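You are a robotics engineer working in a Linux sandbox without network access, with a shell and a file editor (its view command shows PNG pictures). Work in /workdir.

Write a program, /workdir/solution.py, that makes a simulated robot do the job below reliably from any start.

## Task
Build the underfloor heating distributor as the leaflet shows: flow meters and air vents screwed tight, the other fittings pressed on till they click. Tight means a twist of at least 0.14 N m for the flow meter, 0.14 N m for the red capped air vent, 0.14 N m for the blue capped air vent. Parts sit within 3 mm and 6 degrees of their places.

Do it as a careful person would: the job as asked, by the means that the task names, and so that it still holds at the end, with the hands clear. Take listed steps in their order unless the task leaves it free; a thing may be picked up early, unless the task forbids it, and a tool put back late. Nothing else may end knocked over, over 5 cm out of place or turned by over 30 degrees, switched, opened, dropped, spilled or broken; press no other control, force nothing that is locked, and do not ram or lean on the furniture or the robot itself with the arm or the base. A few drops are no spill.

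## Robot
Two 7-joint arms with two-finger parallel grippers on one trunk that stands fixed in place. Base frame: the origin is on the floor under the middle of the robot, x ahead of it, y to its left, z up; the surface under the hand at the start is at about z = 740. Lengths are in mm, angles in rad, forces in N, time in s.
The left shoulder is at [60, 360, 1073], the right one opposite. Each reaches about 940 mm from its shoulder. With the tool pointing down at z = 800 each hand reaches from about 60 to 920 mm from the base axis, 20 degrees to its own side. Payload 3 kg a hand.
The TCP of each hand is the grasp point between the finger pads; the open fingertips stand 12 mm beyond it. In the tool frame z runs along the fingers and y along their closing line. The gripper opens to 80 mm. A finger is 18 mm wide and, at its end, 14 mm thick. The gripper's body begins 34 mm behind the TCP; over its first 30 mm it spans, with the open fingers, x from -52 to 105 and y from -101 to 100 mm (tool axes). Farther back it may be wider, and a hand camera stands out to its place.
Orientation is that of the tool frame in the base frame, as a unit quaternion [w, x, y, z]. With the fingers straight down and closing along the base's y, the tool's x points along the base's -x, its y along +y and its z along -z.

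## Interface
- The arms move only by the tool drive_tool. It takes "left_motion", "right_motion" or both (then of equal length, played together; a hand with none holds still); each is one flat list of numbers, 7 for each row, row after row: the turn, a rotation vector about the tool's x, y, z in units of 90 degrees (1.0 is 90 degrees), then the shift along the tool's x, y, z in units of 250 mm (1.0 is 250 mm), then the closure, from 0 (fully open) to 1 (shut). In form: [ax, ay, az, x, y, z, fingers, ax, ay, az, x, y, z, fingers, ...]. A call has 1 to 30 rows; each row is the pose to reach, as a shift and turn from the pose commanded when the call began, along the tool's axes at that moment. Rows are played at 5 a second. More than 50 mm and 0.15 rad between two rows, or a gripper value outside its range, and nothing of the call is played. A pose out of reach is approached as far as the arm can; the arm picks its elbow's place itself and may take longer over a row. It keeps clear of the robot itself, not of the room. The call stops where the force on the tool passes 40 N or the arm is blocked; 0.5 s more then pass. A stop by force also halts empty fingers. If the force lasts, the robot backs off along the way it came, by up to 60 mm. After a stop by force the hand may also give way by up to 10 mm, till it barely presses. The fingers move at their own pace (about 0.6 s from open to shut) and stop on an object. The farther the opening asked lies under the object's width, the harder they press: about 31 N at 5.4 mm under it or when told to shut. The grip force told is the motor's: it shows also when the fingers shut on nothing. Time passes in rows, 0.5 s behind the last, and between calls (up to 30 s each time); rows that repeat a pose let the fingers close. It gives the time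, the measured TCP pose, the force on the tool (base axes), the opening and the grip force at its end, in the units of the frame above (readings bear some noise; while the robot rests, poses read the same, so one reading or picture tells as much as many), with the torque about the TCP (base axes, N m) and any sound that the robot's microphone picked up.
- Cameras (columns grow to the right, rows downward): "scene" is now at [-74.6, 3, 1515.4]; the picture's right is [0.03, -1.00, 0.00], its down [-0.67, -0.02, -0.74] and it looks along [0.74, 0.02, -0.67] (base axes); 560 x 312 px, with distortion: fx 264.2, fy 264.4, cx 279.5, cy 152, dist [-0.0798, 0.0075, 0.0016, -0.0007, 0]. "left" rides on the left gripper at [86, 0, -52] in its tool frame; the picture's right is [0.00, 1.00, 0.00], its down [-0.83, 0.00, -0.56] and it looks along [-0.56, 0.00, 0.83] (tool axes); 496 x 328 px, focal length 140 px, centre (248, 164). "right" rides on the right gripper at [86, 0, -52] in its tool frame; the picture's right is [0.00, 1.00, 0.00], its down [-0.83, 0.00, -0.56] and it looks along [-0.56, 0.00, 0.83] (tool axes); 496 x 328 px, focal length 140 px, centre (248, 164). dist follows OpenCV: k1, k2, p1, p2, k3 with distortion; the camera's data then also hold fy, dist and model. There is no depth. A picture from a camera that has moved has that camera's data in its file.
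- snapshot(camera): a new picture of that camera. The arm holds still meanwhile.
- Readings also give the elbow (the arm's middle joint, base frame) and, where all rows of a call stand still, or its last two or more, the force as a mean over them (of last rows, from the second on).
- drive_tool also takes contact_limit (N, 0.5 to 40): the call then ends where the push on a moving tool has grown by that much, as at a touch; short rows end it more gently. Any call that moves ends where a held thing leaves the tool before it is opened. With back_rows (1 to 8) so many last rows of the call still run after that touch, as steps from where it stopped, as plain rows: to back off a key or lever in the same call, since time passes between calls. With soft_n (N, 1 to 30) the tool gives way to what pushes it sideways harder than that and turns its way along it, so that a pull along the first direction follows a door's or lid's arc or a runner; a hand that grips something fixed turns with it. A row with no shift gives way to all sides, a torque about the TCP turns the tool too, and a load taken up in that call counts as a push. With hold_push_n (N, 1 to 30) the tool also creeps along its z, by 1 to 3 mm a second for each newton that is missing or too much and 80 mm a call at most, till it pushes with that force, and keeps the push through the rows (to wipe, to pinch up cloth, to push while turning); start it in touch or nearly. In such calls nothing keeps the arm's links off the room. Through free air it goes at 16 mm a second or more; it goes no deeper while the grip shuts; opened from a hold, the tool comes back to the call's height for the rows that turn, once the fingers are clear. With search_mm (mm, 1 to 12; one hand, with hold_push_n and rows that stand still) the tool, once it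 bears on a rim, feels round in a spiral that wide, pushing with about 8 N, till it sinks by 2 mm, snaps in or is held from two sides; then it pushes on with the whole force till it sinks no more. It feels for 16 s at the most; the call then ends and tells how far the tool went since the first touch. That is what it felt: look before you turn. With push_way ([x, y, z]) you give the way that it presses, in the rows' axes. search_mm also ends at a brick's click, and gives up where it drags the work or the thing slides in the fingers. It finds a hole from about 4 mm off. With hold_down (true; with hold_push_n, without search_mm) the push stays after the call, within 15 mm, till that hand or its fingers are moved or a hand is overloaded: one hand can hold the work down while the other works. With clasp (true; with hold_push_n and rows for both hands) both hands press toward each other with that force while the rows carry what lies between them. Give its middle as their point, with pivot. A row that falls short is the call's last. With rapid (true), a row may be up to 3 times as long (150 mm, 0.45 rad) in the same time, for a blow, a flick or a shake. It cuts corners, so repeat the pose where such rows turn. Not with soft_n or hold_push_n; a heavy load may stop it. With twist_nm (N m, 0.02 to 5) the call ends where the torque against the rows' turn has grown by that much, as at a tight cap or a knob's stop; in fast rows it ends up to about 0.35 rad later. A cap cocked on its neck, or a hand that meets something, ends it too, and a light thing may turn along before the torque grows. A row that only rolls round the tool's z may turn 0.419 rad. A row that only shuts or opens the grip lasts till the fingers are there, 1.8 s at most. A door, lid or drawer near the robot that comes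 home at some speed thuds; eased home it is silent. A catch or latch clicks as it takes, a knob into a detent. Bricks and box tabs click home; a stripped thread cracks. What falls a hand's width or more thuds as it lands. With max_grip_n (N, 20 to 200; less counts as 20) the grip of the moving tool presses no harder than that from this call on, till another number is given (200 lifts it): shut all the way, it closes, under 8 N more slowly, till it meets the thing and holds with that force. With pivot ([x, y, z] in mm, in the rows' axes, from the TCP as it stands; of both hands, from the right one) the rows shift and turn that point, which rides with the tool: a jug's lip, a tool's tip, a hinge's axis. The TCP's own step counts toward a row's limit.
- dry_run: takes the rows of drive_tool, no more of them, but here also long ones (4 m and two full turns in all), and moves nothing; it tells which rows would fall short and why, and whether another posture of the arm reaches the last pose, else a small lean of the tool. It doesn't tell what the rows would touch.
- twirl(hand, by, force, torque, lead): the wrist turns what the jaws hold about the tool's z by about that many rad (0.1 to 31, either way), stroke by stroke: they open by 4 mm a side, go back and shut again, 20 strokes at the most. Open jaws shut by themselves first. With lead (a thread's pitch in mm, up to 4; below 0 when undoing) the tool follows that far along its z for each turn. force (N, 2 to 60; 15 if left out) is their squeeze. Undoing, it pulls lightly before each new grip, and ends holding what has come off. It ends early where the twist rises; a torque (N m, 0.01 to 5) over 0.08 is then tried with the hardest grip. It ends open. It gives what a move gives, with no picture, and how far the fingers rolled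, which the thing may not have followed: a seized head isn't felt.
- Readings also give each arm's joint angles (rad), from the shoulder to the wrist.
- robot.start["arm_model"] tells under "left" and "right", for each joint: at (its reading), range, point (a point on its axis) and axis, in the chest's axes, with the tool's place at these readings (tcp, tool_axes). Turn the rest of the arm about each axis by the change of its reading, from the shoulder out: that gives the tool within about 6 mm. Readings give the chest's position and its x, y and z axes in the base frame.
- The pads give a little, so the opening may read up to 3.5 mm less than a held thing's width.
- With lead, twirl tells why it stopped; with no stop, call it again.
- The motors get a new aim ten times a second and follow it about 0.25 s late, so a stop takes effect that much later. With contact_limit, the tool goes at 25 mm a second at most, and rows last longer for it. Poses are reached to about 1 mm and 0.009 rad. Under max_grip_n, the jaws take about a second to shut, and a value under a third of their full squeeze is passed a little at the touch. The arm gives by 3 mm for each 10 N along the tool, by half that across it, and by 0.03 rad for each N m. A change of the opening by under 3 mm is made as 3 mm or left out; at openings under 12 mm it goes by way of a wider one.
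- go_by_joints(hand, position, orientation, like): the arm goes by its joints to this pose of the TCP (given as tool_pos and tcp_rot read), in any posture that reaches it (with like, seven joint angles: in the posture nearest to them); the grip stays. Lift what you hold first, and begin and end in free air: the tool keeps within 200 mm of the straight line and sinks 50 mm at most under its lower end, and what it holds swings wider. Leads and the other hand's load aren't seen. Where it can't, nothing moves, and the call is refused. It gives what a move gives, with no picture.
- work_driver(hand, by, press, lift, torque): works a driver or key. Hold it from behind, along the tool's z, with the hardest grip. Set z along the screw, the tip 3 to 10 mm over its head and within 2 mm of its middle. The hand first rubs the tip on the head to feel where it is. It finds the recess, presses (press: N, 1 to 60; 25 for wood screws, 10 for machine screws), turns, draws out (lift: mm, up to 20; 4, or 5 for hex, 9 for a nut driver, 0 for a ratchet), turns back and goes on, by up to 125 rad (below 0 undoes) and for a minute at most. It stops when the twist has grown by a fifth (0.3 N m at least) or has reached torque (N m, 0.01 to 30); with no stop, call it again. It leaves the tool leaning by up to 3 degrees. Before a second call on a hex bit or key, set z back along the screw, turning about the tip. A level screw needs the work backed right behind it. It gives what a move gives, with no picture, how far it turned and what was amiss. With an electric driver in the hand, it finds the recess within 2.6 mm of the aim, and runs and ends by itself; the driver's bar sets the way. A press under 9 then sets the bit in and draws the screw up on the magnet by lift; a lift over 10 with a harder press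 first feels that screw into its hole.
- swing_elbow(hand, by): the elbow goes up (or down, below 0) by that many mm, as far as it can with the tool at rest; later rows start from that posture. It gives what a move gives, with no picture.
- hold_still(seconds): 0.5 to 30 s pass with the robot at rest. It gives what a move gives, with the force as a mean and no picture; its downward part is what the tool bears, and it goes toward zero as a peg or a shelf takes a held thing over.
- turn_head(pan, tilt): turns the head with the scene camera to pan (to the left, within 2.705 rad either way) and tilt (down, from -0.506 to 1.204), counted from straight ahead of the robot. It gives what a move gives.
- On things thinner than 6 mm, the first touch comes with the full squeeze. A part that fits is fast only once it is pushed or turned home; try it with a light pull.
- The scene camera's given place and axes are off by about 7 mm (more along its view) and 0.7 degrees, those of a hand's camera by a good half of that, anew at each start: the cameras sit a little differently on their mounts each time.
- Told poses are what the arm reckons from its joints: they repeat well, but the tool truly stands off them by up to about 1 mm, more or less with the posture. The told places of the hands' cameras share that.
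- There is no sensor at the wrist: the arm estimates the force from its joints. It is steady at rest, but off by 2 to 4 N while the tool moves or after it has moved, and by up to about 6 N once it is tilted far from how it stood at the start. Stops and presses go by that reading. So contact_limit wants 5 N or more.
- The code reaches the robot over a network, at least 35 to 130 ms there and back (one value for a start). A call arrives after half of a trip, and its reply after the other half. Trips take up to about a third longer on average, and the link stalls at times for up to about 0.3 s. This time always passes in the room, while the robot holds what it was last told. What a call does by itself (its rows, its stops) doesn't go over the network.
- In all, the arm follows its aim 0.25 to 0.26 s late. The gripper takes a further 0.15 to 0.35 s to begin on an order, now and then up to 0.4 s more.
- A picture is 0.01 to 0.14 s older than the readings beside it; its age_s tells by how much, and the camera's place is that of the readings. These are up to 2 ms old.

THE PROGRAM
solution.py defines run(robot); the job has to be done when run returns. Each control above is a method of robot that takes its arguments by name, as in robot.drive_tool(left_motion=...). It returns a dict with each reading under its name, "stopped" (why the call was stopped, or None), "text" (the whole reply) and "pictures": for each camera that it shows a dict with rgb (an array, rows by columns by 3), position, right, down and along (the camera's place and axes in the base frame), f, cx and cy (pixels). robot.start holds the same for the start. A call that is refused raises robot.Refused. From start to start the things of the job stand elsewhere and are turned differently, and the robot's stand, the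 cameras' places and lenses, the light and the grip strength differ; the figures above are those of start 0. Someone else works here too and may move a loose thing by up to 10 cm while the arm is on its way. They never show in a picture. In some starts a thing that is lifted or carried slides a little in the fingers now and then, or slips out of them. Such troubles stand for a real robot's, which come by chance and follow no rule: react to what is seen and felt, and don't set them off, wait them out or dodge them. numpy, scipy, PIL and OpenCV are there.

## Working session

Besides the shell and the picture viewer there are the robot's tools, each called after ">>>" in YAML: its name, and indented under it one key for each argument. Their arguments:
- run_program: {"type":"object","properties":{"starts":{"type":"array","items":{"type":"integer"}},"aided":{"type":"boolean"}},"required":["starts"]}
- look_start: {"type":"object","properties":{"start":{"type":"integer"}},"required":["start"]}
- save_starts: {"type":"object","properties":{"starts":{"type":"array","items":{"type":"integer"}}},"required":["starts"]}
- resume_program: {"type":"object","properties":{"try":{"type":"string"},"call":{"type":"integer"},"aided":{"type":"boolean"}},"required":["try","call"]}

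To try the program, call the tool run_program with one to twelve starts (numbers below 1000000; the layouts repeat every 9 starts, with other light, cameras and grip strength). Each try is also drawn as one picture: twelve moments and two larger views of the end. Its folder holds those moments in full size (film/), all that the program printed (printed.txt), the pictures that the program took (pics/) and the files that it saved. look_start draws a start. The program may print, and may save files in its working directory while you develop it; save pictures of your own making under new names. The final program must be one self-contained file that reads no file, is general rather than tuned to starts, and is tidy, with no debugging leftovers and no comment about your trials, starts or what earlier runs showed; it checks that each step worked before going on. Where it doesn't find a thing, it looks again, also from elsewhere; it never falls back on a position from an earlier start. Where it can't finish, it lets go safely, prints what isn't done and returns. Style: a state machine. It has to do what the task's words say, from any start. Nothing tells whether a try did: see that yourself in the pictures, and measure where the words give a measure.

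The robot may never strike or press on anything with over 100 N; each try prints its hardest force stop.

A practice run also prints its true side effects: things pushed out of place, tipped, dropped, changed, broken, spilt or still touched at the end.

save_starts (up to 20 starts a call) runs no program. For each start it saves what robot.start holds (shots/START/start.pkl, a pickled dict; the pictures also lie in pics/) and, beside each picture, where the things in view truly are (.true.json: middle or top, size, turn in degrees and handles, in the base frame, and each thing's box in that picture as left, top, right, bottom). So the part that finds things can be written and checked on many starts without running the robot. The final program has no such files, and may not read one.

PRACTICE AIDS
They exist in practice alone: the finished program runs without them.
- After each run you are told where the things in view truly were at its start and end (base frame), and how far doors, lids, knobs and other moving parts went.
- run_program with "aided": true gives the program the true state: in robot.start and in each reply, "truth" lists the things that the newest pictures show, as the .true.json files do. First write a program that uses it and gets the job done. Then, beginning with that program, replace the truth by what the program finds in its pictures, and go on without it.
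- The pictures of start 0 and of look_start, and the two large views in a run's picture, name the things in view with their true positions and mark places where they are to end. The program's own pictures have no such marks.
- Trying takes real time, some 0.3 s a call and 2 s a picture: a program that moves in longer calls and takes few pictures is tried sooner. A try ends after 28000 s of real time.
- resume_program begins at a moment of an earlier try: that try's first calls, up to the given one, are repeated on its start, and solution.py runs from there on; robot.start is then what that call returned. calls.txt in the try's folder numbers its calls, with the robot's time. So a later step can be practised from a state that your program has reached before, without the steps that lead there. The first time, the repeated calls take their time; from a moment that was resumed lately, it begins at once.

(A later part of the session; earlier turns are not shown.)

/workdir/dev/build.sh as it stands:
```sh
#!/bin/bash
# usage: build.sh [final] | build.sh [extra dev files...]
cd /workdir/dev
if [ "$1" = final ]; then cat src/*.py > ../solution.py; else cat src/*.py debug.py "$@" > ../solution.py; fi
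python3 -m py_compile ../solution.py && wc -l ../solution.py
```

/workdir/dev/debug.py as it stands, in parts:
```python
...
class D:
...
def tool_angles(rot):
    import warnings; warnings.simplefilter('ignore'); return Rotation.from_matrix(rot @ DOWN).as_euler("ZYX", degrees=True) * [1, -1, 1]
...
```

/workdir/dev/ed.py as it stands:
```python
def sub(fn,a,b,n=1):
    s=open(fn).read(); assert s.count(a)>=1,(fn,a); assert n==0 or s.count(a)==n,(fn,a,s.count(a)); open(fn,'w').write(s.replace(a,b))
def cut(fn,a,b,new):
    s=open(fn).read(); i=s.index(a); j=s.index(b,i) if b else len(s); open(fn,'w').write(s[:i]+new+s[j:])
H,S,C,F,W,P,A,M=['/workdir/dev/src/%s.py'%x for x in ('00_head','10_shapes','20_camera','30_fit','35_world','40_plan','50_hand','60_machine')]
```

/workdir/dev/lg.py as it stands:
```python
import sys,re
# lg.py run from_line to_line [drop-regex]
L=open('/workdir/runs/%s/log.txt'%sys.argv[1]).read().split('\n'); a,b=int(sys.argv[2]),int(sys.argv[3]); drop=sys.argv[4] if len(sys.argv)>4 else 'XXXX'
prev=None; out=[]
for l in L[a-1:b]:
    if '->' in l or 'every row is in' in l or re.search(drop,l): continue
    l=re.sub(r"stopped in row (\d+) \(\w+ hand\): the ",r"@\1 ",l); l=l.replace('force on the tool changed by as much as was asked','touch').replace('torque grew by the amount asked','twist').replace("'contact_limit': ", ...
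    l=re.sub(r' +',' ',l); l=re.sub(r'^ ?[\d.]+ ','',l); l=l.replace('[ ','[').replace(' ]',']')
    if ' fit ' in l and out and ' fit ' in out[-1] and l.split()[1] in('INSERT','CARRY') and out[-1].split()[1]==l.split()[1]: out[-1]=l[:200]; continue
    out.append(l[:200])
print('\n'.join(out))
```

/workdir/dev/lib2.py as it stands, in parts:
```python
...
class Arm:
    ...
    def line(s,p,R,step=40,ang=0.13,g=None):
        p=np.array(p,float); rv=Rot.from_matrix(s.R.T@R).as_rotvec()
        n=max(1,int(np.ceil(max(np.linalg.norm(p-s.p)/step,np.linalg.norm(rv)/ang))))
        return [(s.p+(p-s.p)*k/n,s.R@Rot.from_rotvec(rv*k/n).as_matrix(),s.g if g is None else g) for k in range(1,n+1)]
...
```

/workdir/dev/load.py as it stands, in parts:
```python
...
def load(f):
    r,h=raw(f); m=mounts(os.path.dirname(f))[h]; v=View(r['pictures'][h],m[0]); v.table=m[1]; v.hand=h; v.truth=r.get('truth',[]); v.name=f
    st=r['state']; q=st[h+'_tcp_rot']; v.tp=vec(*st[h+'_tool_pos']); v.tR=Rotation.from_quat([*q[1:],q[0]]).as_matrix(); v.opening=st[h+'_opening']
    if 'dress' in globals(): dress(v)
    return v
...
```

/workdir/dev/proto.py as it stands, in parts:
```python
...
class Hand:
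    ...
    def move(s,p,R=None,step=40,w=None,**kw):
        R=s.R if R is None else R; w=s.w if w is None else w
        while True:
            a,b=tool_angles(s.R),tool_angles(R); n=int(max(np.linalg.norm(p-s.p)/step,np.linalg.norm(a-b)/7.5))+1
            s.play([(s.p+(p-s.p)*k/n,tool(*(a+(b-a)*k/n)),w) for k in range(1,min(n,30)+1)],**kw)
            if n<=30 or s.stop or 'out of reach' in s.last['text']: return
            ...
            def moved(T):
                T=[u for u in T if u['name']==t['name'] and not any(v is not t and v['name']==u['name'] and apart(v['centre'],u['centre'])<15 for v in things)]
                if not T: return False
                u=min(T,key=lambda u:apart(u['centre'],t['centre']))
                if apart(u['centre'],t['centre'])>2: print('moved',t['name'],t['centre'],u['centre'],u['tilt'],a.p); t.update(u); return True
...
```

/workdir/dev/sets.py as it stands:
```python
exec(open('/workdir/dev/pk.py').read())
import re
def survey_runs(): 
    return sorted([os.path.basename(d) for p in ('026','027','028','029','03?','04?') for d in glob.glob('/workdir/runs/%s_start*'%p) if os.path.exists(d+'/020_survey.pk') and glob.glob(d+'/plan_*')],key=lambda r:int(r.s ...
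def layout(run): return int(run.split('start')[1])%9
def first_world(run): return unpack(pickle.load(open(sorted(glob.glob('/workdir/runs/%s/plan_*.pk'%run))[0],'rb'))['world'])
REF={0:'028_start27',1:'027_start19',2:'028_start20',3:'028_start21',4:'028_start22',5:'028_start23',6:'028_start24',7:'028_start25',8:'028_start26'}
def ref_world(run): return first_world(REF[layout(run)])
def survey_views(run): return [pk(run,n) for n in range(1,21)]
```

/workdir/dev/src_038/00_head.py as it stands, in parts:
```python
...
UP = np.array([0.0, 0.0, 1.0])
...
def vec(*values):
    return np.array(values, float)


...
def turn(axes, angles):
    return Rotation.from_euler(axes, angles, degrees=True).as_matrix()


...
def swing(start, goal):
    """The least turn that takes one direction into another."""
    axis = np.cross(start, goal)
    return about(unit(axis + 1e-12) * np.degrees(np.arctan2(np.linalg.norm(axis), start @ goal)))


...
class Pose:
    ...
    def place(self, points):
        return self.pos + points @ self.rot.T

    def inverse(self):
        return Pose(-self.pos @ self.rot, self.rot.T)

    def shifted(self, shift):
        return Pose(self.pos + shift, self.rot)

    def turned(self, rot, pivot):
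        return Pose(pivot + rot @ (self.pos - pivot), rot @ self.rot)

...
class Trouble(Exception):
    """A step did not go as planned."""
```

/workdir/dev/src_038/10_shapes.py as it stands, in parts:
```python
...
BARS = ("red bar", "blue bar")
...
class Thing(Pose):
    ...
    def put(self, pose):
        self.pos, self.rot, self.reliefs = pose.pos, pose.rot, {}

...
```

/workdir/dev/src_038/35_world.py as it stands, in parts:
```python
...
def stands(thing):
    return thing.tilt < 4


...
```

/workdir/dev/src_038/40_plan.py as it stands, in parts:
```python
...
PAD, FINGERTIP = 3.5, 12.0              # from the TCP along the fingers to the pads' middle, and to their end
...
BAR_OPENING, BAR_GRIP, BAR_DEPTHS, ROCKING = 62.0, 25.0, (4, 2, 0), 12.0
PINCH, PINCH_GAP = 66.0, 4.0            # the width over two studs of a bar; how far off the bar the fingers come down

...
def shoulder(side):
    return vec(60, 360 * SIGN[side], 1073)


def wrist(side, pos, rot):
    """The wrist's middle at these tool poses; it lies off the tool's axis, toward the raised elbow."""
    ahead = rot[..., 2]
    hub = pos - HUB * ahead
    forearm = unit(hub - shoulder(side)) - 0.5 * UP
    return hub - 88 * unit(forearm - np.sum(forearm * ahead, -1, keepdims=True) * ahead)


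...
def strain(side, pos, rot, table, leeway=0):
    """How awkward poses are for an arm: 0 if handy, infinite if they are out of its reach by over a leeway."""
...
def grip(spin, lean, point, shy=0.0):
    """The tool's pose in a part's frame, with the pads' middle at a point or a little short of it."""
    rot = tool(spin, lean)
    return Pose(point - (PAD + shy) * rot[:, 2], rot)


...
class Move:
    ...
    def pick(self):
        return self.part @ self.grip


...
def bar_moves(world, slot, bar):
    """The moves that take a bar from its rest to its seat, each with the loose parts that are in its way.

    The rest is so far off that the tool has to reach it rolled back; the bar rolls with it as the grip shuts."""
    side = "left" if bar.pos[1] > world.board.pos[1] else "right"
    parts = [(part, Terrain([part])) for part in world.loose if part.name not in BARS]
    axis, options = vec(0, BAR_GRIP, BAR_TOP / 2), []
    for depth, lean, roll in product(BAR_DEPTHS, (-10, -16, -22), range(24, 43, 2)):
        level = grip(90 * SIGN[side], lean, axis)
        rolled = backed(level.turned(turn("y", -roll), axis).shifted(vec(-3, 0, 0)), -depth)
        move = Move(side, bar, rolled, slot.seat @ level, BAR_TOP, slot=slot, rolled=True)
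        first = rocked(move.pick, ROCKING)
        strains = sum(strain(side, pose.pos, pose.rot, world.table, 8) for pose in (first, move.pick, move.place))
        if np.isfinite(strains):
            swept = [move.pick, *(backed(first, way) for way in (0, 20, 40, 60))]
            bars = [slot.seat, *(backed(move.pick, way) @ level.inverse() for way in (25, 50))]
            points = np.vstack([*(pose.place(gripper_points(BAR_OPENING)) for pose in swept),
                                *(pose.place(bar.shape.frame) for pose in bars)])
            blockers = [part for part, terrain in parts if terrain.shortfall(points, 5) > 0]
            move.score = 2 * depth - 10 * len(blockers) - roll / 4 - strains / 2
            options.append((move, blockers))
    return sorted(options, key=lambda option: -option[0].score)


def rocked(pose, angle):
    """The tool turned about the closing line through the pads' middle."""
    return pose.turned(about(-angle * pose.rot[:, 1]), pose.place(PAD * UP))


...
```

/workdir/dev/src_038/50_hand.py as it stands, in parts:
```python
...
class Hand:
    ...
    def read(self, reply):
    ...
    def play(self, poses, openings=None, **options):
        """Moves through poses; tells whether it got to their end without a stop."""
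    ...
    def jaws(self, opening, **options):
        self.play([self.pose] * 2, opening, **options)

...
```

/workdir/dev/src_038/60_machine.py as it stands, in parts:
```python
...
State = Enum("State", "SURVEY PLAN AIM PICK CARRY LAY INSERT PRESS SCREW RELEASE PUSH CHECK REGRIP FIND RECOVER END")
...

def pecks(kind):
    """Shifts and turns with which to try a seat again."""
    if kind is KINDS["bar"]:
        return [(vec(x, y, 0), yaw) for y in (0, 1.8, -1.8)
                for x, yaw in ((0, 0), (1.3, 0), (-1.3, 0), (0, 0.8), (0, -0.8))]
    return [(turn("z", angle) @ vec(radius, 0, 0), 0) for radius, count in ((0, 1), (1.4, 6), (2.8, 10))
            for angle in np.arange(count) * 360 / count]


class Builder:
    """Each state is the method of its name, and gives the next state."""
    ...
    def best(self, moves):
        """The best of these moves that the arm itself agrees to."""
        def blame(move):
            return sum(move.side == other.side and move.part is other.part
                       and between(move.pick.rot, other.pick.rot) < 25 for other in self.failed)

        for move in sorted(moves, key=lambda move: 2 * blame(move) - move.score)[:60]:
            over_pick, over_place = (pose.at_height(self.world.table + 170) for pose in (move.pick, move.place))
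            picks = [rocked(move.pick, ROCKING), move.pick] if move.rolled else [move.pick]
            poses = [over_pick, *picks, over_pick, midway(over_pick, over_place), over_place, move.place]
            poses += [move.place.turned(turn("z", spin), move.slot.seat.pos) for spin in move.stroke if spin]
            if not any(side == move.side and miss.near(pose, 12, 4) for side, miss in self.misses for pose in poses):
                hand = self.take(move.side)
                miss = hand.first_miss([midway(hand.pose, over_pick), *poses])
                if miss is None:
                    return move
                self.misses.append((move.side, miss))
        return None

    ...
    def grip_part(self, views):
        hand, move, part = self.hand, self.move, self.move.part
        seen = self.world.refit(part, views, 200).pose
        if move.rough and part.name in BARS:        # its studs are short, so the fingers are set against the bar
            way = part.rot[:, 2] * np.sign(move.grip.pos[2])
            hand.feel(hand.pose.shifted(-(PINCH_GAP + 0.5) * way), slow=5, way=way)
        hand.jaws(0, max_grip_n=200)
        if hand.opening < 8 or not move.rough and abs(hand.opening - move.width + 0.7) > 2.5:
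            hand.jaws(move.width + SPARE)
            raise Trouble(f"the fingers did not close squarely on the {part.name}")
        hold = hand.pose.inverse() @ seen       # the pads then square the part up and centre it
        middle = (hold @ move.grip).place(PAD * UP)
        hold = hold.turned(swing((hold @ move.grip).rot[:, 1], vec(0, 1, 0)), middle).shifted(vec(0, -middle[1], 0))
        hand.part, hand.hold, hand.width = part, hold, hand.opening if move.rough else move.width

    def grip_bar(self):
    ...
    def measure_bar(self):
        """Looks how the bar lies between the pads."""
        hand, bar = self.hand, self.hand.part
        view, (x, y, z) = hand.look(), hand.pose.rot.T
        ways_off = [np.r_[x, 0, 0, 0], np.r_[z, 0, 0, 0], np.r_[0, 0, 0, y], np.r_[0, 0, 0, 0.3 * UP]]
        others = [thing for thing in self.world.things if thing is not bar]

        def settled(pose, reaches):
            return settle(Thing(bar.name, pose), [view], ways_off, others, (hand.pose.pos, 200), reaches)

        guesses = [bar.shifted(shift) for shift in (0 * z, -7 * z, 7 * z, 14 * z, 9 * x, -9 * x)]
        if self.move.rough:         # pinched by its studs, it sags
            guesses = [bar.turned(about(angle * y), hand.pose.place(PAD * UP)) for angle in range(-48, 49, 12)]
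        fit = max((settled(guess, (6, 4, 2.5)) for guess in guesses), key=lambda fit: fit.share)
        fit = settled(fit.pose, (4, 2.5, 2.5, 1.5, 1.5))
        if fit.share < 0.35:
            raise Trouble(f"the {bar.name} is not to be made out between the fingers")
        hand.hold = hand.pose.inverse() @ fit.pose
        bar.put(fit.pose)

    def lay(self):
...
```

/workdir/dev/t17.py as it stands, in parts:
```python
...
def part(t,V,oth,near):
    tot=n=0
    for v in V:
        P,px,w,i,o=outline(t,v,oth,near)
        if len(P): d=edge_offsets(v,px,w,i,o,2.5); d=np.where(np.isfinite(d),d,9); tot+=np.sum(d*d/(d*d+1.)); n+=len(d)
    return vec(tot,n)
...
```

```bash
cd /workdir/dev; python3 lg.py 038_start49 92 150; echo ...;  python3 lg.py 038_start49 150 290 ' fit ' | grep -E "rise|look|TROUBLE|MOVE|hold" 
```

```text
c68 PICK fit flow meter [773.4 130. 740.] tilt 0.0 yaw 89.3 moved [1. -1. 0.] n 121 share 0.77 1
c69 PICK drive l 6 {cl8.0} [773.6 129.1 787.] [-75.9 0.2 -0.] o 29.0 F [0.0, 0.2, 1.5] Tz -0.06 
c70 PICK look 28 flow meter [774.0, 130.0] z740.0 tilt 0 yaw -94.0
c70 PICK fit flow meter [773. 130.4 740.] tilt 0.0 yaw 89.3 moved [-0.4 0.4 0.] n 123 share 0.76 1
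c70 PICK fit flow meter [773.2 130.3 740.] tilt 0.0 yaw 89.3 moved [-0.2 0.3 0.] n 244 share 0.77 2
c71 PICK drive l 2 {g200} [773.8 129.4 787.4] [-75.5 -0.1 0.1] o 14.1 F [0.4, 0.6, 0.5] Tz -0.12 
c71 PICK hold [0.9 -0. 47.4] planned [0. 0. 46.5]
c72 CARRY drive l 16 [581.9 34.2 804.1] [-75.5 -0.1 0.1] o 14.1 F [-0.4, 1.5, -0.5] Tz -0.18 
c73 LAY drive l 8 {cl8.0} [583. 33.9 787.3] [-74.9 -0.1 0.1] o 13.9 F [-2.0, 0.5, 4.3] Tz 0.11 
c74 LAY drive l 2 [582.9 34. 787.3] [-75. -0.1 0.1] o 29.0 F [-0.2, -0.4, 0.1] Tz 0.1 
c75 LAY drive l 4 [583.1 34.7 825.] [-74.6 -0. 0.] o 29.0 F [0.2, 0.9, 0.8] Tz -0.15 
c76 LAY look 29 flow meter [582.0, 35.0] z740.0 tilt 0 yaw -89.0
c76 LAY fit flow meter [581.5 35.7 740.] tilt 0.0 yaw 90.1 moved [-1.3 0.9 0.] n 121 share 0.80 1
c77 PLAN drive l 16 [450.4 480.2 949.7] [0. 0.1 -0.2] o 80.0 F [-0.3, 1.2, -0.7] Tz 0.03 
c78 PLAN MOVE right actuator [838.3 -258.5 740.] tilt 0.0 yaw -125.6 pick [837.7 -258.6 775.4][9.4 10. 0.] place [581.9 -86.1 775.4][15. 10. 0.] ASIDE score 9.5 joints [-0.29, -0.22, -0.005, 2.66, -0.
c79 PICK drive r 20 [838.2 -259.6 824.9] [9.4 10. -0.4] o 52.9 F [0.1, -1.4, -2.1] Tz 0.0 
c80 PICK look 30 valve actuator [839.0, -257.0] z740.0 tilt 0 yaw -92.0
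c80 PICK fit actuator [837.7 -258.6 740.] tilt 0.0 yaw -125.6 moved [-0.6 -0.1 0.] n 101 share 0.90 1
c81 PICK drive r 7 {cl8.0} [837.2 -258.8 775.4] [9.2 10.1 0.2] o 52.9 F [1.0, 0.4, -0.3] Tz 0.17 
c82 PICK look 31 valve actuator [839.0, -257.0] z740.0 tilt 0 yaw -92.0
c82 PICK fit actuator [837.8 -258.7 740.] tilt 0.0 yaw -125.6 moved [0.1 -0.1 0.] n 63 share 0.86 1
c82 PICK fit actuator [837.7 -258.6 740.] tilt 0.0 yaw -125.6 moved [0. -0. 0.] n 164 share 0.88 2
c83 PICK drive r 2 {g200} [837.1 -258.7 775.2] [9.2 10.1 0.2] o 38.0 F [1.3, 0.6, -0.1] Tz 0.18 
c83 PICK hold [5.6 -0. 34.8] planned [5.6 0. 35.]
c84 CARRY drive r 20 [581.3 -87. 785.5] [15.1 9.7 -0.2] o 38.0 F [0.0, 0.8, 1.5] Tz 0.17 
c85 LAY drive r 8 {cl8.0} [582.4 -85.3 775.1] [15.1 10.3 0.1] o 38.0 F [-0.7, -0.2, 2.5] Tz 0.13 
c86 LAY drive r 2 [582.3 -85.4 774.2] [15.1 10.3 0.1] o 53.1 F [0.5, 0.2, 0.8] Tz 0.25 
c87 LAY drive r 5 [582.2 -85.8 825.1] [15.1 10.3 0.1] o 53.1 F [-0.6, 0.4, -0.2] Tz 0.04 
c88 LAY look 32 valve actuator [584.0, -84.0] z740.0 tilt 0 yaw -86.0
c88 LAY fit actuator [583.5 -85.9 740.] tilt 0.0 yaw -119.9 moved [0.5 -0.8 0.] n 100 share 0.92 1
c89 PLAN MOVE right blue bar [928.4 -291.1 766.] tilt 0.0 yaw 0.1 pick [925.6 -266. 781.5][-82.2 -14.1 28.9] place [709.6 -2. 799.3][-90. -16. 0.] slot score -2.4 joints [0.412, 0.475, 0.059, 2.189, -
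c90 AIM drive r 20 [664.7 -1.6 825.4] [-90. -15.9 -0.3] o 60.1 F [2.1, -0.6, 0.0] Tz 0.18 
c91 AIM look 33 blue banded ma [930.0, -267.0] z748.0 tilt 0 yaw -90.0
c92 AIM drive r 5 [709.7 -3.2 826.3] [-90. -15.8 -0.2] o 60.1 F [1.5, -0.3, -0.7] Tz 0.22 
c93 AIM look 34 blue banded ma [930.0, -267.0] z748.0 tilt 0 yaw -90.0
c93 AIM fit board [757.6 -26. 740.] tilt 0.0 yaw -0.0 moved [0. 0.1 0.] n 459 share 0.68 2
c94 PICK drive r 13 [891.7 -270.7 842.9] [-88. -3.9 28.3] o 63.0 F [1.1, -0.1, 2.4] Tz 0.08 
c95 PICK look 35 blue banded ma [930.0, -267.0] z748.0 tilt 0 yaw -90.0
c95 PICK fit blue bar [929.5 -291.4 766.] tilt 0.0 yaw 0.2 moved [1.1 -0.3 0.] n 362 share 0.74 1
c96 PICK drive r 8 {cl8.0} [927.3 -265.1 782.1] [-88. -3.4 27.8] o 63.0 F [1.9, 2.7, 0.7] Tz -0.05 
c97 PICK look 36 blue banded ma [930.0, -267.0] z748.0 tilt 0 yaw -90.0
c97 PICK fit blue bar [929.4 -291.2 766.] tilt 0.0 yaw -0.2 moved [-0.1 0.3 0.] n 200 share 0.43 1
c98 PICK drive r 2 {g200} [927.4 -265.2 783.8] [-88. -3.4 27.8] o 42.8 F [0.7, 1.5, 3.7] Tz 0.05 
c99 PICK drive r 6 [926.4 -265.6 782.4] [-86.2 -7.2 28.4] o 31.9 F [-0.1, 0.6, 1.3] Tz 0.13 ['@5 held thing left the tool']
c100 PICK drive r 2 [923.2 -265.4 784.7] [-82.5 -13.1 28.6] o 31.9 F [-1.7, 0.1, 0.5] Tz -0.12 
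c100 PICK hold [-28.4 0. 7.3] planned [-28.3 -4.9 7.5]
c101 CARRY drive r 21 [710.2 -2.2 893.2] [-90. -17. 0.1] o 31.9 F [1.2, 0.5, -4.8] Tz 0.04 
...
c102 CARRY look 37 blue banded ma [710.0, -5.0] z856.0 tilt 2 yaw -90.0
c103 INSERT rise 31.2 off [0.2 -0.1] tries 14
c105 INSERT rise 31.4 off [0.4 0.3] tries 13
c107 INSERT rise 30.6 off [-0.2 0.7] tries 12
c109 INSERT rise 29.8 off [-0.7 0.9] tries 11
c111 INSERT rise 30.1 off [-0.3 0.2] tries 10
c113 INSERT rise 30.5 off [-0.4 1.7] tries 9
c115 INSERT rise 31.0 off [0.2 2.5] tries 8
c117 INSERT rise 30.6 off [-0.3 2.3] tries 7
c119 INSERT rise 29.7 off [-0.4 2.5] tries 6
c121 INSERT rise 30.9 off [-0.2 1.9] tries 5
c123 INSERT rise 31.1 off [-0.2 -2.1] tries 4
c125 INSERT rise 31.6 off [0.3 -0.5] tries 3
c127 INSERT rise 29.7 off [-1. -1.8] tries 2
c129 INSERT rise 28.9 off [-0.5 -1.2] tries 1
c131 INSERT rise 31.0 off [-0.2 -1.1] tries 0
c132 INSERT rise 33.9 off [0.6 -1.3] tries 0
c132 INSERT TROUBLE
c138 RECOVER look 38 blue banded ma [932.0, -267.0] z748.0 tilt 0 yaw -89.0
c139 PLAN MOVE right blue bar [931.6 -291.9 766.] tilt 0.0 yaw 0.7 pick [928.6 -266.8 781.5][-81.2 -13.8 31.] place [709.6 -2. 799.3][-90. -16. 0.] slot score -2.9 joints [0.089, 1.178, 0.005, 0.934, 
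c141 AIM look 39 blue banded ma [932.0, -267.0] z748.0 tilt 0 yaw -89.0
c143 AIM look 40 blue banded ma [932.0, -267.0] z748.0 tilt 0 yaw -89.0
c145 PICK look 41 blue banded ma [932.0, -267.0] z748.0 tilt 0 yaw -89.0
c147 PICK look 42 blue banded ma [932.0, -267.0] z748.0 tilt 0 yaw -89.0
c150 PICK hold [-28.4 0. 7.1] planned [-28.3 -5.4 7.4]
c152 CARRY look 43 blue banded ma [712.0, -4.0] z857.0 tilt 3 yaw -91.0
c153 INSERT rise 0.0 off [0.7 -0.3] tries 14
c156 CHECK look 44 blue banded ma [710.0, -2.0] z762.0 tilt 0 yaw -90.0
c158 PLAN MOVE left red bar [929.4 235.2 766.] tilt 0.0 yaw -0.1 pick [926.7 260.1 781.6][77.8 -18.5 -34.] place [805.6 0.2 827.2][90. -22. -0.] slot score -4.1 joints [0.038, -0.232, -0.351, 2.667, -
c160 AIM look 45 red banded man [930.0, 258.0] z748.0 tilt 0 yaw -90.0
c162 AIM look 46 red banded man [930.0, 258.0] z748.0 tilt 0 yaw -90.0
c164 PICK look 47 red banded man [930.0, 258.0] z748.0 tilt 0 yaw -90.0
c166 PICK look 48 red banded man [930.0, 258.0] z748.0 tilt 0 yaw -90.0
```

```bash
cd /workdir/dev; python3 lg.py 038_start49 150 235 | cut -c1-170 | head -60; python3 - <<'E'
import pickle,glob
for n in (37,43):
    d=pickle.load(open(glob.glob('/workdir/runs/038_start49/%03d_*.pk'%n)[0],'rb'))
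    print([t for t in d['truth'] if 'blue band' in t['name']])
E
```

```text
c101 CARRY drive r 21 [710.2 -2.2 893.2] [-90. -17. 0.1] o 31.9 F [1.2, 0.5, -4.8] Tz 0.04 
c102 CARRY look 37 blue banded ma [710.0, -5.0] z856.0 tilt 2 yaw -90.0
c102 CARRY fit blue bar [711.1 -28. 879.3] tilt 2.6 yaw 1.8 moved [0.4 0.7 -0.1] n 118 share 0.64 1
c103 INSERT drive r 29 {cl8.0} [709.8 0.4 823.9] [-91.7 -14.1 0.1] o 31.9 F [2.7, -1.8, -3.1] Tz 0.27 ['@13 touch']
c103 INSERT rise 31.2 off [0.2 -0.1] tries 14
c104 INSERT drive r 1 [710.1 0.2 826.8] [-91.8 -14.9 0.] o 31.9 F [3.5, -1.4, -6.3] Tz 0.24 
c105 INSERT drive r 24 {cl8.0} [710. 0.8 824.1] [-91.7 -14.1 0.1] o 31.9 F [1.5, -0.3, -5.5] Tz 0.29 ['@8 touch']
c105 INSERT rise 31.4 off [0.4 0.3] tries 13
c106 INSERT drive r 1 [710.4 0. 827.4] [-92. -14.3 0.1] o 31.9 F [0.9, -0.4, -8.1] Tz 0.12 
c107 INSERT drive r 24 {cl8.0} [709.4 1.2 823.3] [-91.5 -14. 0.1] o 31.9 F [-0.9, -2.0, -5.1] Tz 0.14 ['@8 touch']
c107 INSERT rise 30.6 off [-0.2 0.7] tries 12
c108 INSERT drive r 1 [709.1 0.8 827.6] [-91.4 -14.2 0.2] o 31.9 F [2.9, -0.4, -7.4] Tz 0.41 
c109 INSERT drive r 24 {cl8.0} [708.9 1.4 822.5] [-91.2 -13.6 0.1] o 31.9 F [2.9, 0.6, -5.9] Tz 0.19 ['@9 touch']
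c109 INSERT rise 29.8 off [-0.7 0.9] tries 11
c110 INSERT drive r 2 [709.1 0.4 827.2] [-91.4 -14.6 -0.] o 31.9 F [0.5, -1.2, -5.4] Tz 0.23 
c111 INSERT drive r 24 {cl8.0} [709.3 0.7 822.8] [-91.6 -13.7 0.] o 31.9 F [2.9, -1.5, -5.2] Tz 0.46 ['@9 touch']
c111 INSERT rise 30.1 off [-0.3 0.2] tries 10
c112 INSERT drive r 1 [710.4 0.3 827.] [-92.4 -14.5 0.1] o 32.1 F [5.4, 0.4, -7.9] Tz 0.53 
c113 INSERT drive r 24 {cl8.0} [709.2 2.2 823.2] [-91.8 -13.9 0.2] o 32.1 F [5.2, -0.5, -4.1] Tz 0.34 ['@9 touch']
c113 INSERT rise 30.5 off [-0.4 1.7] tries 9
c114 INSERT drive r 1 [709.7 2.1 826.7] [-92. -14.3 0.2] o 32.1 F [3.8, -1.8, -7.7] Tz 0.32 
c115 INSERT drive r 24 {cl8.0} [709.8 3. 823.7] [-92. -14. -0.3] o 32.1 F [2.1, -2.0, -3.8] Tz 0.36 ['@8 touch']
c115 INSERT rise 31.0 off [0.2 2.5] tries 8
c116 INSERT drive r 1 [709.9 2.4 827.1] [-92.3 -14.2 -0.4] o 32.1 F [3.6, -0.6, -8.1] Tz 0.25 
c117 INSERT drive r 24 {cl8.0} [709.3 2.8 823.3] [-91.6 -14.1 0.2] o 32.1 F [2.9, -2.7, -3.9] Tz 0.45 ['@8 touch']
c117 INSERT rise 30.6 off [-0.3 2.3] tries 7
c118 INSERT drive r 1 [708.8 2.3 826.4] [-91.5 -14.5 0.2] o 32.1 F [3.6, -1.3, -6.5] Tz 0.5 
c119 INSERT drive r 23 {cl8.0} [709.2 3. 822.4] [-91.3 -13.6 0.] o 31.9 F [2.5, 1.5, -3.2] Tz 0.24 ['@9 touch']
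c119 INSERT rise 29.7 off [-0.4 2.5] tries 6
c120 INSERT drive r 2 [709.2 2.3 826.5] [-91.4 -14.2 -0.1] o 31.9 F [-0.1, -0.9, -6.1] Tz 0.0 
c121 INSERT drive r 23 {cl8.0} [709.4 2.4 823.6] [-91.7 -14.3 0.4] o 31.9 F [4.0, -1.1, -5.4] Tz 0.38 ['@9 touch']
c121 INSERT rise 30.9 off [-0.2 1.9] tries 5
c122 INSERT drive r 1 [709.8 1.5 826.6] [-91.9 -14.5 0.4] o 31.9 F [4.9, 0.6, -7.3] Tz 0.38 
c123 INSERT drive r 23 {cl8.0} [709.4 -1.6 823.8] [-91.8 -14.4 -0.1] o 31.9 F [1.1, -2.3, -4.8] Tz 0.41 ['@8 touch']
c123 INSERT rise 31.1 off [-0.2 -2.1] tries 4
c124 INSERT drive r 1 [709.7 -1.6 826.8] [-92. -14.7 -0.] o 32.1 F [5.4, -1.5, -7.9] Tz 0.6 
c125 INSERT drive r 24 {cl8.0} [709.9 0. 824.3] [-92. -14.2 -0.] o 31.9 F [0.3, -1.5, -3.5] Tz 0.52 ['@8 touch']
c125 INSERT rise 31.6 off [0.3 -0.5] tries 3
c126 INSERT drive r 1 [711.4 -0.9 827.8] [-92.7 -14. 0.2] o 32.1 F [2.8, 0.3, -7.3] Tz 0.37 
c127 INSERT drive r 24 {cl8.0} [708.6 -1.3 822.4] [-91.5 -13.6 0.1] o 31.9 F [6.2, -0.3, -7.6] Tz 0.44 ['@10 touch']
c127 INSERT rise 29.7 off [-1. -1.8] tries 2
c128 INSERT drive r 2 [708.5 -1.8 825.5] [-91.4 -14.6 -0.2] o 32.1 F [8.3, -0.2, -9.0] Tz 0.5 
c129 INSERT drive r 23 {cl8.0} [709.1 -0.7 821.6] [-91.3 -13.3 0.3] o 31.9 F [4.7, 1.8, -4.4] Tz 0.27 ['@10 touch']
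c129 INSERT rise 28.9 off [-0.5 -1.2] tries 1
c130 INSERT drive r 2 [708.4 -1.1 826.2] [-91.4 -14.5 0.2] o 31.9 F [4.8, -0.6, -6.7] Tz 0.55 
c131 INSERT drive r 23 {cl8.0} [709.4 -0.6 823.7] [-92. -14.3 0.1] o 32.1 F [2.5, -1.6, -5.1] Tz 0.43 ['@8 touch']
c131 INSERT rise 31.0 off [-0.2 -1.1] tries 0
c132 INSERT drive r 1 [710.2 -0.8 826.6] [-92.4 -14.3 0.] o 32.1 F [2.4, -2.1, -7.2] Tz 0.35 
c132 INSERT rise 33.9 off [0.6 -1.3] tries 0
c132 INSERT TROUBLE
c133 RECOVER drive r 1 [710.3 -0.5 829.8] [-92.5 -14.2 0.1] o 32.1 F [2.2, -1.4, -7.9] Tz 0.24 
c134 RECOVER drive r 19 [922.3 -266.1 840.1] [-82.8 -13.2 28.6] o 31.9 F [-0.4, -1.0, -6.5] Tz 0.16 
c135 RECOVER drive r 11 {cl8.0} [923.9 -264.9 785.] [-82.3 -13.3 28.5] o 31.9 F [2.1, 0.3, -1.3] Tz 0.23 
c136 RECOVER drive r 2 [922.2 -264.7 782.2] [-82.3 -13.3 28.5] o 61.9 F [0.3, -0.2, 0.8] Tz 0.26 
c137 RECOVER drive r 5 [923. -265.5 847.9] [-82.3 -13.3 28.5] o 61.9 F [-0.7, -1.2, -0.8] Tz 0.08 
c138 RECOVER look 38 blue banded ma [932.0, -267.0] z748.0 tilt 0 yaw -89.0
c138 RECOVER fit blue bar [927.5 -292.5 766.] tilt 0.0 yaw 5.9 moved [2. -1.2 0.] n 323 share 0.24 1
c138 RECOVER fit blue bar [931.6 -291.9 766.] tilt 0.0 yaw 0.7 moved [6.1 -0.6 0.] n 346 share 0.66 1
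c139 PLAN MOVE right blue bar [931.6 -291.9 766.] tilt 0.0 yaw 0.7 pick [928.6 -266.8 781.5][-81.2 -13.8 31.] place [709.6 -2. 799.3][-90. -16. 0.] slot score -2.9 joints
c140 AIM drive r 15 [664.4 -1.4 823.7] [-90.1 -15.7 -0.1] o 59.0 F [1.2, -1.9, 0.1] Tz 0.05 
[{'name': 'blue banded manifold bar', 'centre': [710.0, -5.0, 893.0], 'size': [361.0, 41.0, 60.0], 'yaw': -90.0, 'tilt': 2, 'foot_top_z': [856.0, 929.0]}]
[{'name': 'blue banded manifold bar', 'centre': [712.0, -4.0, 896.0], 'size': [361.0, 41.0, 60.0], 'yaw': -91.0, 'tilt': 3, 'foot_top_z': [857.0, 936.0]}]
```

```bash
cd /workdir/dev; cat > t51.py <<'E'
import glob,re
for d in sorted(glob.glob('/workdir/runs/03[0138]_start*')):
    L=open(d+'/log.txt').read().split('\n')
    for i,l in enumerate(L):
        if 'CARRY' in l and ' look ' in l and 'banded' in l:
            j=i+1
            while ' fit ' in L[j+1]: j+=1
            drv=[x for x in L[:i] if ' drive ' in x][-1]; ang=re.findall(r'\[([^\]]*)\]',drv)[1].split()
            n=0
            for x in L[j:]:
                if 'INSERT' in x and ' rise ' in x: n+=1
                if 'RELEASE' in x or 'TROUBLE' in x: break
            m=re.search(r'tilt (\S+) yaw (\S+) moved.*share (\S+)',L[j])
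            print(d[-11:],l.split('look')[1][:45].split()[1],'tool yaw %.1f'%((float(ang[0])%180)-90),'true',l.split('tilt')[1],'fit tilt %s yaw %s share %s'%m.groups(),'pecks',n)
E
python3 t51.py
```

```text
030_start29 blue tool yaw -0.9 true  3 yaw -90.0 fit tilt 2.5 yaw -0.4 share 0.88 pecks 1
030_start30 blue tool yaw -0.2 true  2 yaw -90.0 fit tilt 1.9 yaw 0.8 share 0.62 pecks 1
030_start30 red tool yaw 0.3 true  5 yaw -90.0 fit tilt 4.7 yaw 0.8 share 0.72 pecks 1
030_start31 blue tool yaw 0.0 true  1 yaw -90.0 fit tilt 0.6 yaw -0.4 share 0.71 pecks 1
030_start31 red tool yaw -0.1 true  4 yaw -90.0 fit tilt 3.5 yaw -0.0 share 0.81 pecks 1
030_start32 red tool yaw 0.1 true  1 yaw -90.0 fit tilt 1.2 yaw -0.6 share 0.75 pecks 1
030_start33 blue tool yaw -0.4 true  1 yaw -90.0 fit tilt 0.6 yaw -0.3 share 0.84 pecks 1
030_start33 red tool yaw -0.2 true  0 yaw -90.0 fit tilt 0.3 yaw 0.4 share 0.69 pecks 3
030_start34 blue tool yaw -0.3 true  2 yaw -90.0 fit tilt 1.3 yaw 0.2 share 0.60 pecks 1
030_start34 red tool yaw 0.3 true  1 yaw -90.0 fit tilt 1.4 yaw 1.0 share 0.58 pecks 3
030_start36 blue tool yaw -0.4 true  1 yaw -90.0 fit tilt 0.4 yaw -0.8 share 0.71 pecks 1
030_start36 red tool yaw 0.1 true  1 yaw -90.0 fit tilt 1.7 yaw 1.1 share 0.56 pecks 3
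030_start37 blue tool yaw -0.1 true  0 yaw -90.0 fit tilt 0.2 yaw 0.2 share 0.74 pecks 1
030_start37 red tool yaw 0.3 true  1 yaw -90.0 fit tilt 1.9 yaw 1.1 share 0.59 pecks 8Traceback (most recent call last):
  File "/workdir/dev/t51.py", line 14, in <module>
    print(d[-11:],l.split('look')[1][:45].split()[1],'tool yaw %.1f'%((float(ang[0])%180)-90),'true',l.split('tilt')[1],'fit tilt %s yaw %s share %s'%m.groups(),'pecks',n)
                                                                                                                                                      ^^^^^^^^
AttributeError: 'NoneType' object has no attribute 'groups'
```

```bash
cd /workdir/dev; sed -i "s/^            print(d/            if m: print(d/" t51.py; python3 t51.py | tail -n +15
```

```text
031_start18 blue tool yaw 7.1 true  0 yaw -90.0 fit tilt 0.0 yaw -155.4 share 0.76 pecks 0
031_start18 blue tool yaw 12.0 true  0 yaw -88.0 fit tilt 0.0 yaw -155.4 share 0.70 pecks 0
031_start18 blue tool yaw 10.5 true  0 yaw -88.0 fit tilt 0.0 yaw -155.4 share 0.54 pecks 0
031_start18 blue tool yaw 8.6 true  0 yaw -86.0 fit tilt 0.0 yaw -155.4 share 0.82 pecks 0
031_start18 blue tool yaw 12.0 true  0 yaw -81.0 fit tilt 0.0 yaw -155.4 share 0.75 pecks 0
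031_start18 blue tool yaw 15.6 true  29 yaw -79.0 fit tilt 0.0 yaw -155.4 share 0.86 pecks 0
031_start24 blue tool yaw 8.5 true  0 yaw -88.0 fit tilt 0.0 yaw -115.8 share 0.86 pecks 0
031_start24 blue tool yaw 10.0 true  0 yaw -87.0 fit tilt 0.0 yaw -115.8 share 0.73 pecks 0
031_start24 blue tool yaw 10.6 true  0 yaw -84.0 fit tilt 0.0 yaw -115.8 share 0.79 pecks 0
031_start24 blue tool yaw 12.8 true  0 yaw -81.0 fit tilt 0.0 yaw -115.8 share 0.76 pecks 0
031_start24 blue tool yaw 14.6 true  24 yaw -79.0 fit tilt 0.0 yaw -115.8 share 0.77 pecks 0
031_start29 blue tool yaw 7.2 true  0 yaw -90.0 fit tilt 0.0 yaw -115.9 share 0.79 pecks 0
031_start29 blue tool yaw 8.1 true  0 yaw -89.0 fit tilt 0.0 yaw -115.9 share 0.80 pecks 0
031_start29 blue tool yaw 8.4 true  0 yaw -89.0 fit tilt 0.0 yaw -115.9 share 0.77 pecks 0
031_start29 blue tool yaw 8.9 true  0 yaw -87.0 fit tilt 0.0 yaw -115.9 share 0.76 pecks 0
031_start29 blue tool yaw 9.4 true  0 yaw -85.0 fit tilt 0.0 yaw -115.9 share 0.80 pecks 0
031_start29 blue tool yaw 11.7 true  0 yaw -81.0 fit tilt 0.0 yaw -115.9 share 0.78 pecks 0
031_start29 blue tool yaw 15.4 true  25 yaw -79.0 fit tilt 0.0 yaw -115.9 share 0.82 pecks 0
031_start35 blue tool yaw 9.1 true  0 yaw -88.0 fit tilt 0.0 yaw -153.0 share 0.98 pecks 0
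031_start35 blue tool yaw 8.5 true  0 yaw -87.0 fit tilt 0.0 yaw -153.0 share 0.98 pecks 0
031_start35 blue tool yaw 10.5 true  0 yaw -87.0 fit tilt 0.0 yaw -153.0 share 0.96 pecks 0
031_start35 blue tool yaw 10.3 true  0 yaw -85.0 fit tilt 0.0 yaw -153.0 share 0.95 pecks 0
031_start35 blue tool yaw 11.9 true  0 yaw -82.0 fit tilt 0.0 yaw -153.0 share 0.98 pecks 0
031_start35 blue tool yaw 12.5 true  26 yaw -76.0 fit tilt 0.0 yaw -153.0 share 0.05 pecks 0
033_start38 blue tool yaw 0.6 true  6 yaw -89.0 fit tilt 5.0 yaw 0.4 share 0.77 pecks 1
033_start38 red tool yaw 0.8 true  4 yaw -90.0 fit tilt 4.0 yaw 0.2 share 0.90 pecks 1
033_start39 blue tool yaw -0.3 true  3 yaw -90.0 fit tilt 2.8 yaw -0.2 share 0.75 pecks 1
033_start39 red tool yaw 0.2 true  1 yaw -90.0 fit tilt 1.1 yaw 0.1 share 0.88 pecks 1
033_start40 blue tool yaw -0.5 true  3 yaw -90.0 fit tilt 2.4 yaw -0.6 share 0.75 pecks 1
033_start40 red tool yaw 0.9 true  8 yaw -89.0 fit tilt 8.2 yaw 0.4 share 0.87 pecks 2
033_start41 blue tool yaw -0.1 true  1 yaw -90.0 fit tilt 0.3 yaw 0.0 share 0.77 pecks 1
033_start41 red tool yaw -0.2 true  5 yaw -90.0 fit tilt 4.9 yaw -0.3 share 0.88 pecks 1
033_start42 blue tool yaw -0.6 true  3 yaw -91.0 fit tilt 1.6 yaw -0.7 share 0.85 pecks 1
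033_start42 red tool yaw 0.3 true  4 yaw -90.0 fit tilt 3.7 yaw 0.0 share 0.82 pecks 1
033_start43 blue tool yaw -0.3 true  3 yaw -90.0 fit tilt 2.6 yaw 0.2 share 0.76 pecks 1
033_start43 red tool yaw 0.0 true  5 yaw -90.0 fit tilt 5.7 yaw 0.2 share 0.87 pecks 1
033_start45 blue tool yaw -0.6 true  4 yaw -90.0 fit tilt 3.6 yaw -2.0 share 0.68 pecks 3
033_start45 red tool yaw 0.8 true  4 yaw -90.0 fit tilt 4.4 yaw 1.2 share 0.56 pecks 8
033_start46 blue tool yaw -0.2 true  3 yaw -90.0 fit tilt 2.0 yaw -0.1 share 0.78 pecks 1
033_start46 red tool yaw 0.3 true  3 yaw -90.0 fit tilt 3.8 yaw -0.2 share 0.79 pecks 1
038_start47 blue tool yaw -0.1 true  2 yaw -90.0 fit tilt 1.5 yaw 0.3 share 0.70 pecks 1
038_start47 red tool yaw -0.4 true  1 yaw -91.0 fit tilt 1.1 yaw 0.3 share 0.57 pecks 1
038_start48 blue tool yaw 0.1 true  4 yaw -90.0 fit tilt 2.9 yaw 0.3 share 0.75 pecks 1
038_start48 red tool yaw 0.5 true  5 yaw -89.0 fit tilt 5.0 yaw 1.3 share 0.69 pecks 3
038_start49 blue tool yaw 0.0 true  2 yaw -90.0 fit tilt 2.6 yaw 1.8 share 0.64 pecks 16
038_start49 blue tool yaw -0.8 true  3 yaw -91.0 fit tilt 2.4 yaw -0.5 share 0.73 pecks 1
038_start49 red tool yaw 0.7 true  4 yaw -90.0 fit tilt 4.1 yaw -0.2 share 0.62 pecks 2
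038_start50 blue tool yaw 0.1 true  1 yaw -90.0 fit tilt 0.3 yaw 0.3 share 0.87 pecks 1
038_start50 red tool yaw 0.6 true  5 yaw -90.0 fit tilt 5.5 yaw 1.2 share 0.69 pecks 1
038_start51 blue tool yaw -0.5 true  0 yaw -90.0 fit tilt 0.2 yaw 0.0 share 0.78 pecks 1
038_start51 red tool yaw -0.2 true  6 yaw -90.0 fit tilt 5.7 yaw -0.1 share 0.85 pecks 1
038_start52 blue tool yaw -0.8 true  3 yaw -91.0 fit tilt 1.7 yaw -0.8 share 0.83 pecks 1
038_start52 red tool yaw 0.1 true  1 yaw -90.0 fit tilt 1.9 yaw 0.5 share 0.79 pecks 1
038_start53 blue tool yaw -0.8 true  2 yaw -91.0 fit tilt 2.1 yaw -0.4 share 0.77 pecks 1
038_start53 red tool yaw 0.0 true  1 yaw -90.0 fit tilt 0.6 yaw 0.5 share 0.84 pecks 1
038_start54 blue tool yaw -0.9 true  3 yaw -91.0 fit tilt 2.7 yaw -0.8 share 0.87 pecks 1
038_start54 red tool yaw 0.1 true  5 yaw -90.0 fit tilt 5.3 yaw -0.6 share 0.84 pecks 1
038_start54 red tool yaw -0.3 true  5 yaw -90.0 fit tilt 4.8 yaw -0.8 share 0.83 pecks 1
038_start55 blue tool yaw -0.3 true  3 yaw -90.0 fit tilt 1.8 yaw -0.3 share 0.83 pecks 1
038_start55 red tool yaw 0.5 true  5 yaw -90.0 fit tilt 5.3 yaw 1.1 share 0.65 pecks 4
```

```bash
cd /workdir/dev; cat > e1.py <<'E'
from ed import *
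sub(M,'''        hold = hand.pose.inverse() @ seen       # the pads then square the part up and centre it
        middle = (hold @ move.grip).place(PAD * UP)
        hold = hold.turned(swing((hold @ move.grip).rot[:, 1], vec(0, 1, 0)), middle).shifted(vec(0, -middle[1], 0))
        hand.part, hand.hold, hand.width = part, hold, hand.opening if move.rough else move.width
''','''        hand.hold = squared(hand.pose.inverse() @ seen, move.grip)
        hand.part, hand.width = part, hand.opening if move.rough else move.width
''')
sub(M,'''def pecks(kind):''','''def squared(hold, grip):
    """A part's pose in the tool, turned and centred by the pads till it lies between them as in a grip."""
    pads = hold @ grip
    middle = pads.place(PAD * UP)
    return hold.turned(swing(pads.rot[:, 1], vec(0, 1, 0)), middle).shifted(vec(0, -middle[1], 0))


def pecks(kind):''')
sub(M,'''        hand.hold = hand.pose.inverse() @ fit.pose
        bar.put(fit.pose)
''','''        hand.hold = squared(hand.pose.inverse() @ fit.pose, hand.hold.inverse())
        bar.put(hand.pose @ hand.hold)
''')
sub(P,'''        strains = sum(strain(side, pose.pos, pose.rot, world.table, 8) for pose in (first, move.pick, move.place))
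''','''        strains = sum(strain(side, pose.pos, pose.rot, world.table, 8)
                      for pose in (first, move.pick, rocked(move.place, SAG)))
''')
sub(P,'''PINCH, PINCH_GAP =''','''SAG = 6.0                               # how far a bar may tip between the pads on its way
PINCH, PINCH_GAP =''')
sub(M,'''            poses += [move.place.turned(turn("z", spin)''','''            poses += [rocked(over_place, SAG)] * move.rolled
            poses += [move.place.turned(turn("z", spin)''')
E
python3 e1.py
cat > h6.py <<'E'

# ======== bar drop harness (development only)
class Hb: done = set(); rng = None; armed = False; c0 = 0
_carry, _plan, _reach = Builder.carry, Builder.plan, Hand.reach
def reach(self, poses, openings=None, **o):
    if not Hb.armed: return _reach(self, poses, openings, **o)
    Hb.armed = False; k = int(min(2 + Hb.rng.exponential(5), len(poses) - 1)); part = self.part
    ops = [0.0] * k + [50.0] * 5; rows = (poses + poses[-1:] * 5)[:k + 5]
    self.part = None; self.play(rows, ops); self.jaws(0); L('DROP at row', k, 'of', len(poses)); print('drop', part.name, k, len(poses)); self.part = part
    raise Trouble('harness drop')
def carry(self):
    n = self.move.part.name
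    if Hb.rng is None: Hb.rng = np.random.default_rng(int(abs(self.hands['left'].mount[0]) * 1e4))
    if n in BARS and n not in Hb.done: Hb.done.add(n); Hb.armed = True; Hb.c0 = D.calls
    return _carry(self)
def plan(self):
    if self.world.slots[1].filled and not self.world.missing and all(stands(p) for p in self.world.loose) or D.calls > 600: print('HARNESS END', self.all_tries); return State.END
    return _plan(self)
Builder.carry, Builder.plan, Hand.reach = carry, plan, reach
E
./build.sh h6.py; cat > t52.py <<'E'
__name__='x'; exec(open('t34.py').read())
for lay,run in REF.items():
    w=first_world(run); line=[]
    for slot in w.slots[:2]:
        bar=[p for p in w.loose if p.name==slot.name][0]; w2=copy(w); w2.loose=[bar]
        m=bar_moves(w2,slot,bar)[0][0]; r=rocked(m.place,SAG)
        line.append((tool_angles(m.pick.rot).round(),tool_angles(m.place.rot).round(),tool_angles(r.rot).round()[1],np.linalg.norm(wrist(m.side,r.pos,r.rot)-shoulder(m.side)).round(),round(float(m.score),1)))
    print(lay,line)
E
python3 t52.py
```

```text
2070 ../solution.py
0 [(array([-82., -14.,  31.]), array([-90., -16.,   0.]), np.float64(-10.0), np.float64(644.0), -3.0), (array([ 77., -18., -36.]), array([ 90., -22.,   0.]), np.float64(-16.0), np.float64(720.0), -7.3)]
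1 [(array([-82., -14.,  31.]), array([-90., -16.,   0.]), np.float64(-10.0), np.float64(642.0), -3.0), (array([ 78., -19., -34.]), array([ 90., -22.,   0.]), np.float64(-16.0), np.float64(721.0), -6.9)]
2 [(array([-82., -14.,  29.]), array([-90., -16.,   0.]), np.float64(-10.0), np.float64(642.0), -2.9), (array([ 78., -19., -34.]), array([ 90., -22.,   0.]), np.float64(-16.0), np.float64(720.0), -6.5)]
3 [(array([-80., -13.,  39.]), array([-90., -16.,   0.]), np.float64(-10.0), np.float64(692.0), -8.0), (array([ 82., -14., -29.]), array([ 90., -16.,   0.]), np.float64(-10.0), np.float64(692.0), -2.2)]
4 [(array([-79., -19.,  32.]), array([-90., -22.,   0.]), np.float64(-16.0), np.float64(636.0), -2.7), (array([ 78., -19., -34.]), array([ 90., -22.,   0.]), np.float64(-16.0), np.float64(721.0), -7.4)]
5 [(array([-82., -14.,  31.]), array([-90., -16.,   0.]), np.float64(-10.0), np.float64(643.0), -3.0), (array([ 77., -18., -36.]), array([ 90., -22.,   0.]), np.float64(-16.0), np.float64(720.0), -7.2)]
6 [(array([-82., -14.,  29.]), array([-90., -16.,   0.]), np.float64(-10.0), np.float64(642.0), -2.8), (array([ 78., -19., -34.]), array([ 90., -22.,   0.]), np.float64(-16.0), np.float64(720.0), -6.9)]
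7 [(array([-82., -14.,  31.]), array([-90., -16.,   0.]), np.float64(-10.0), np.float64(643.0), -3.1), (array([ 78., -19., -34.]), array([ 90., -22.,   0.]), np.float64(-16.0), np.float64(720.0), -6.9)]
8 [(array([-82., -14.,  31.]), array([-90., -16.,   0.]), np.float64(-10.0), np.float64(644.0), -3.2), (array([ 77., -19., -34.]), array([ 90., -22.,   0.]), np.float64(-16.0), np.float64(720.0), -6.8)]
```

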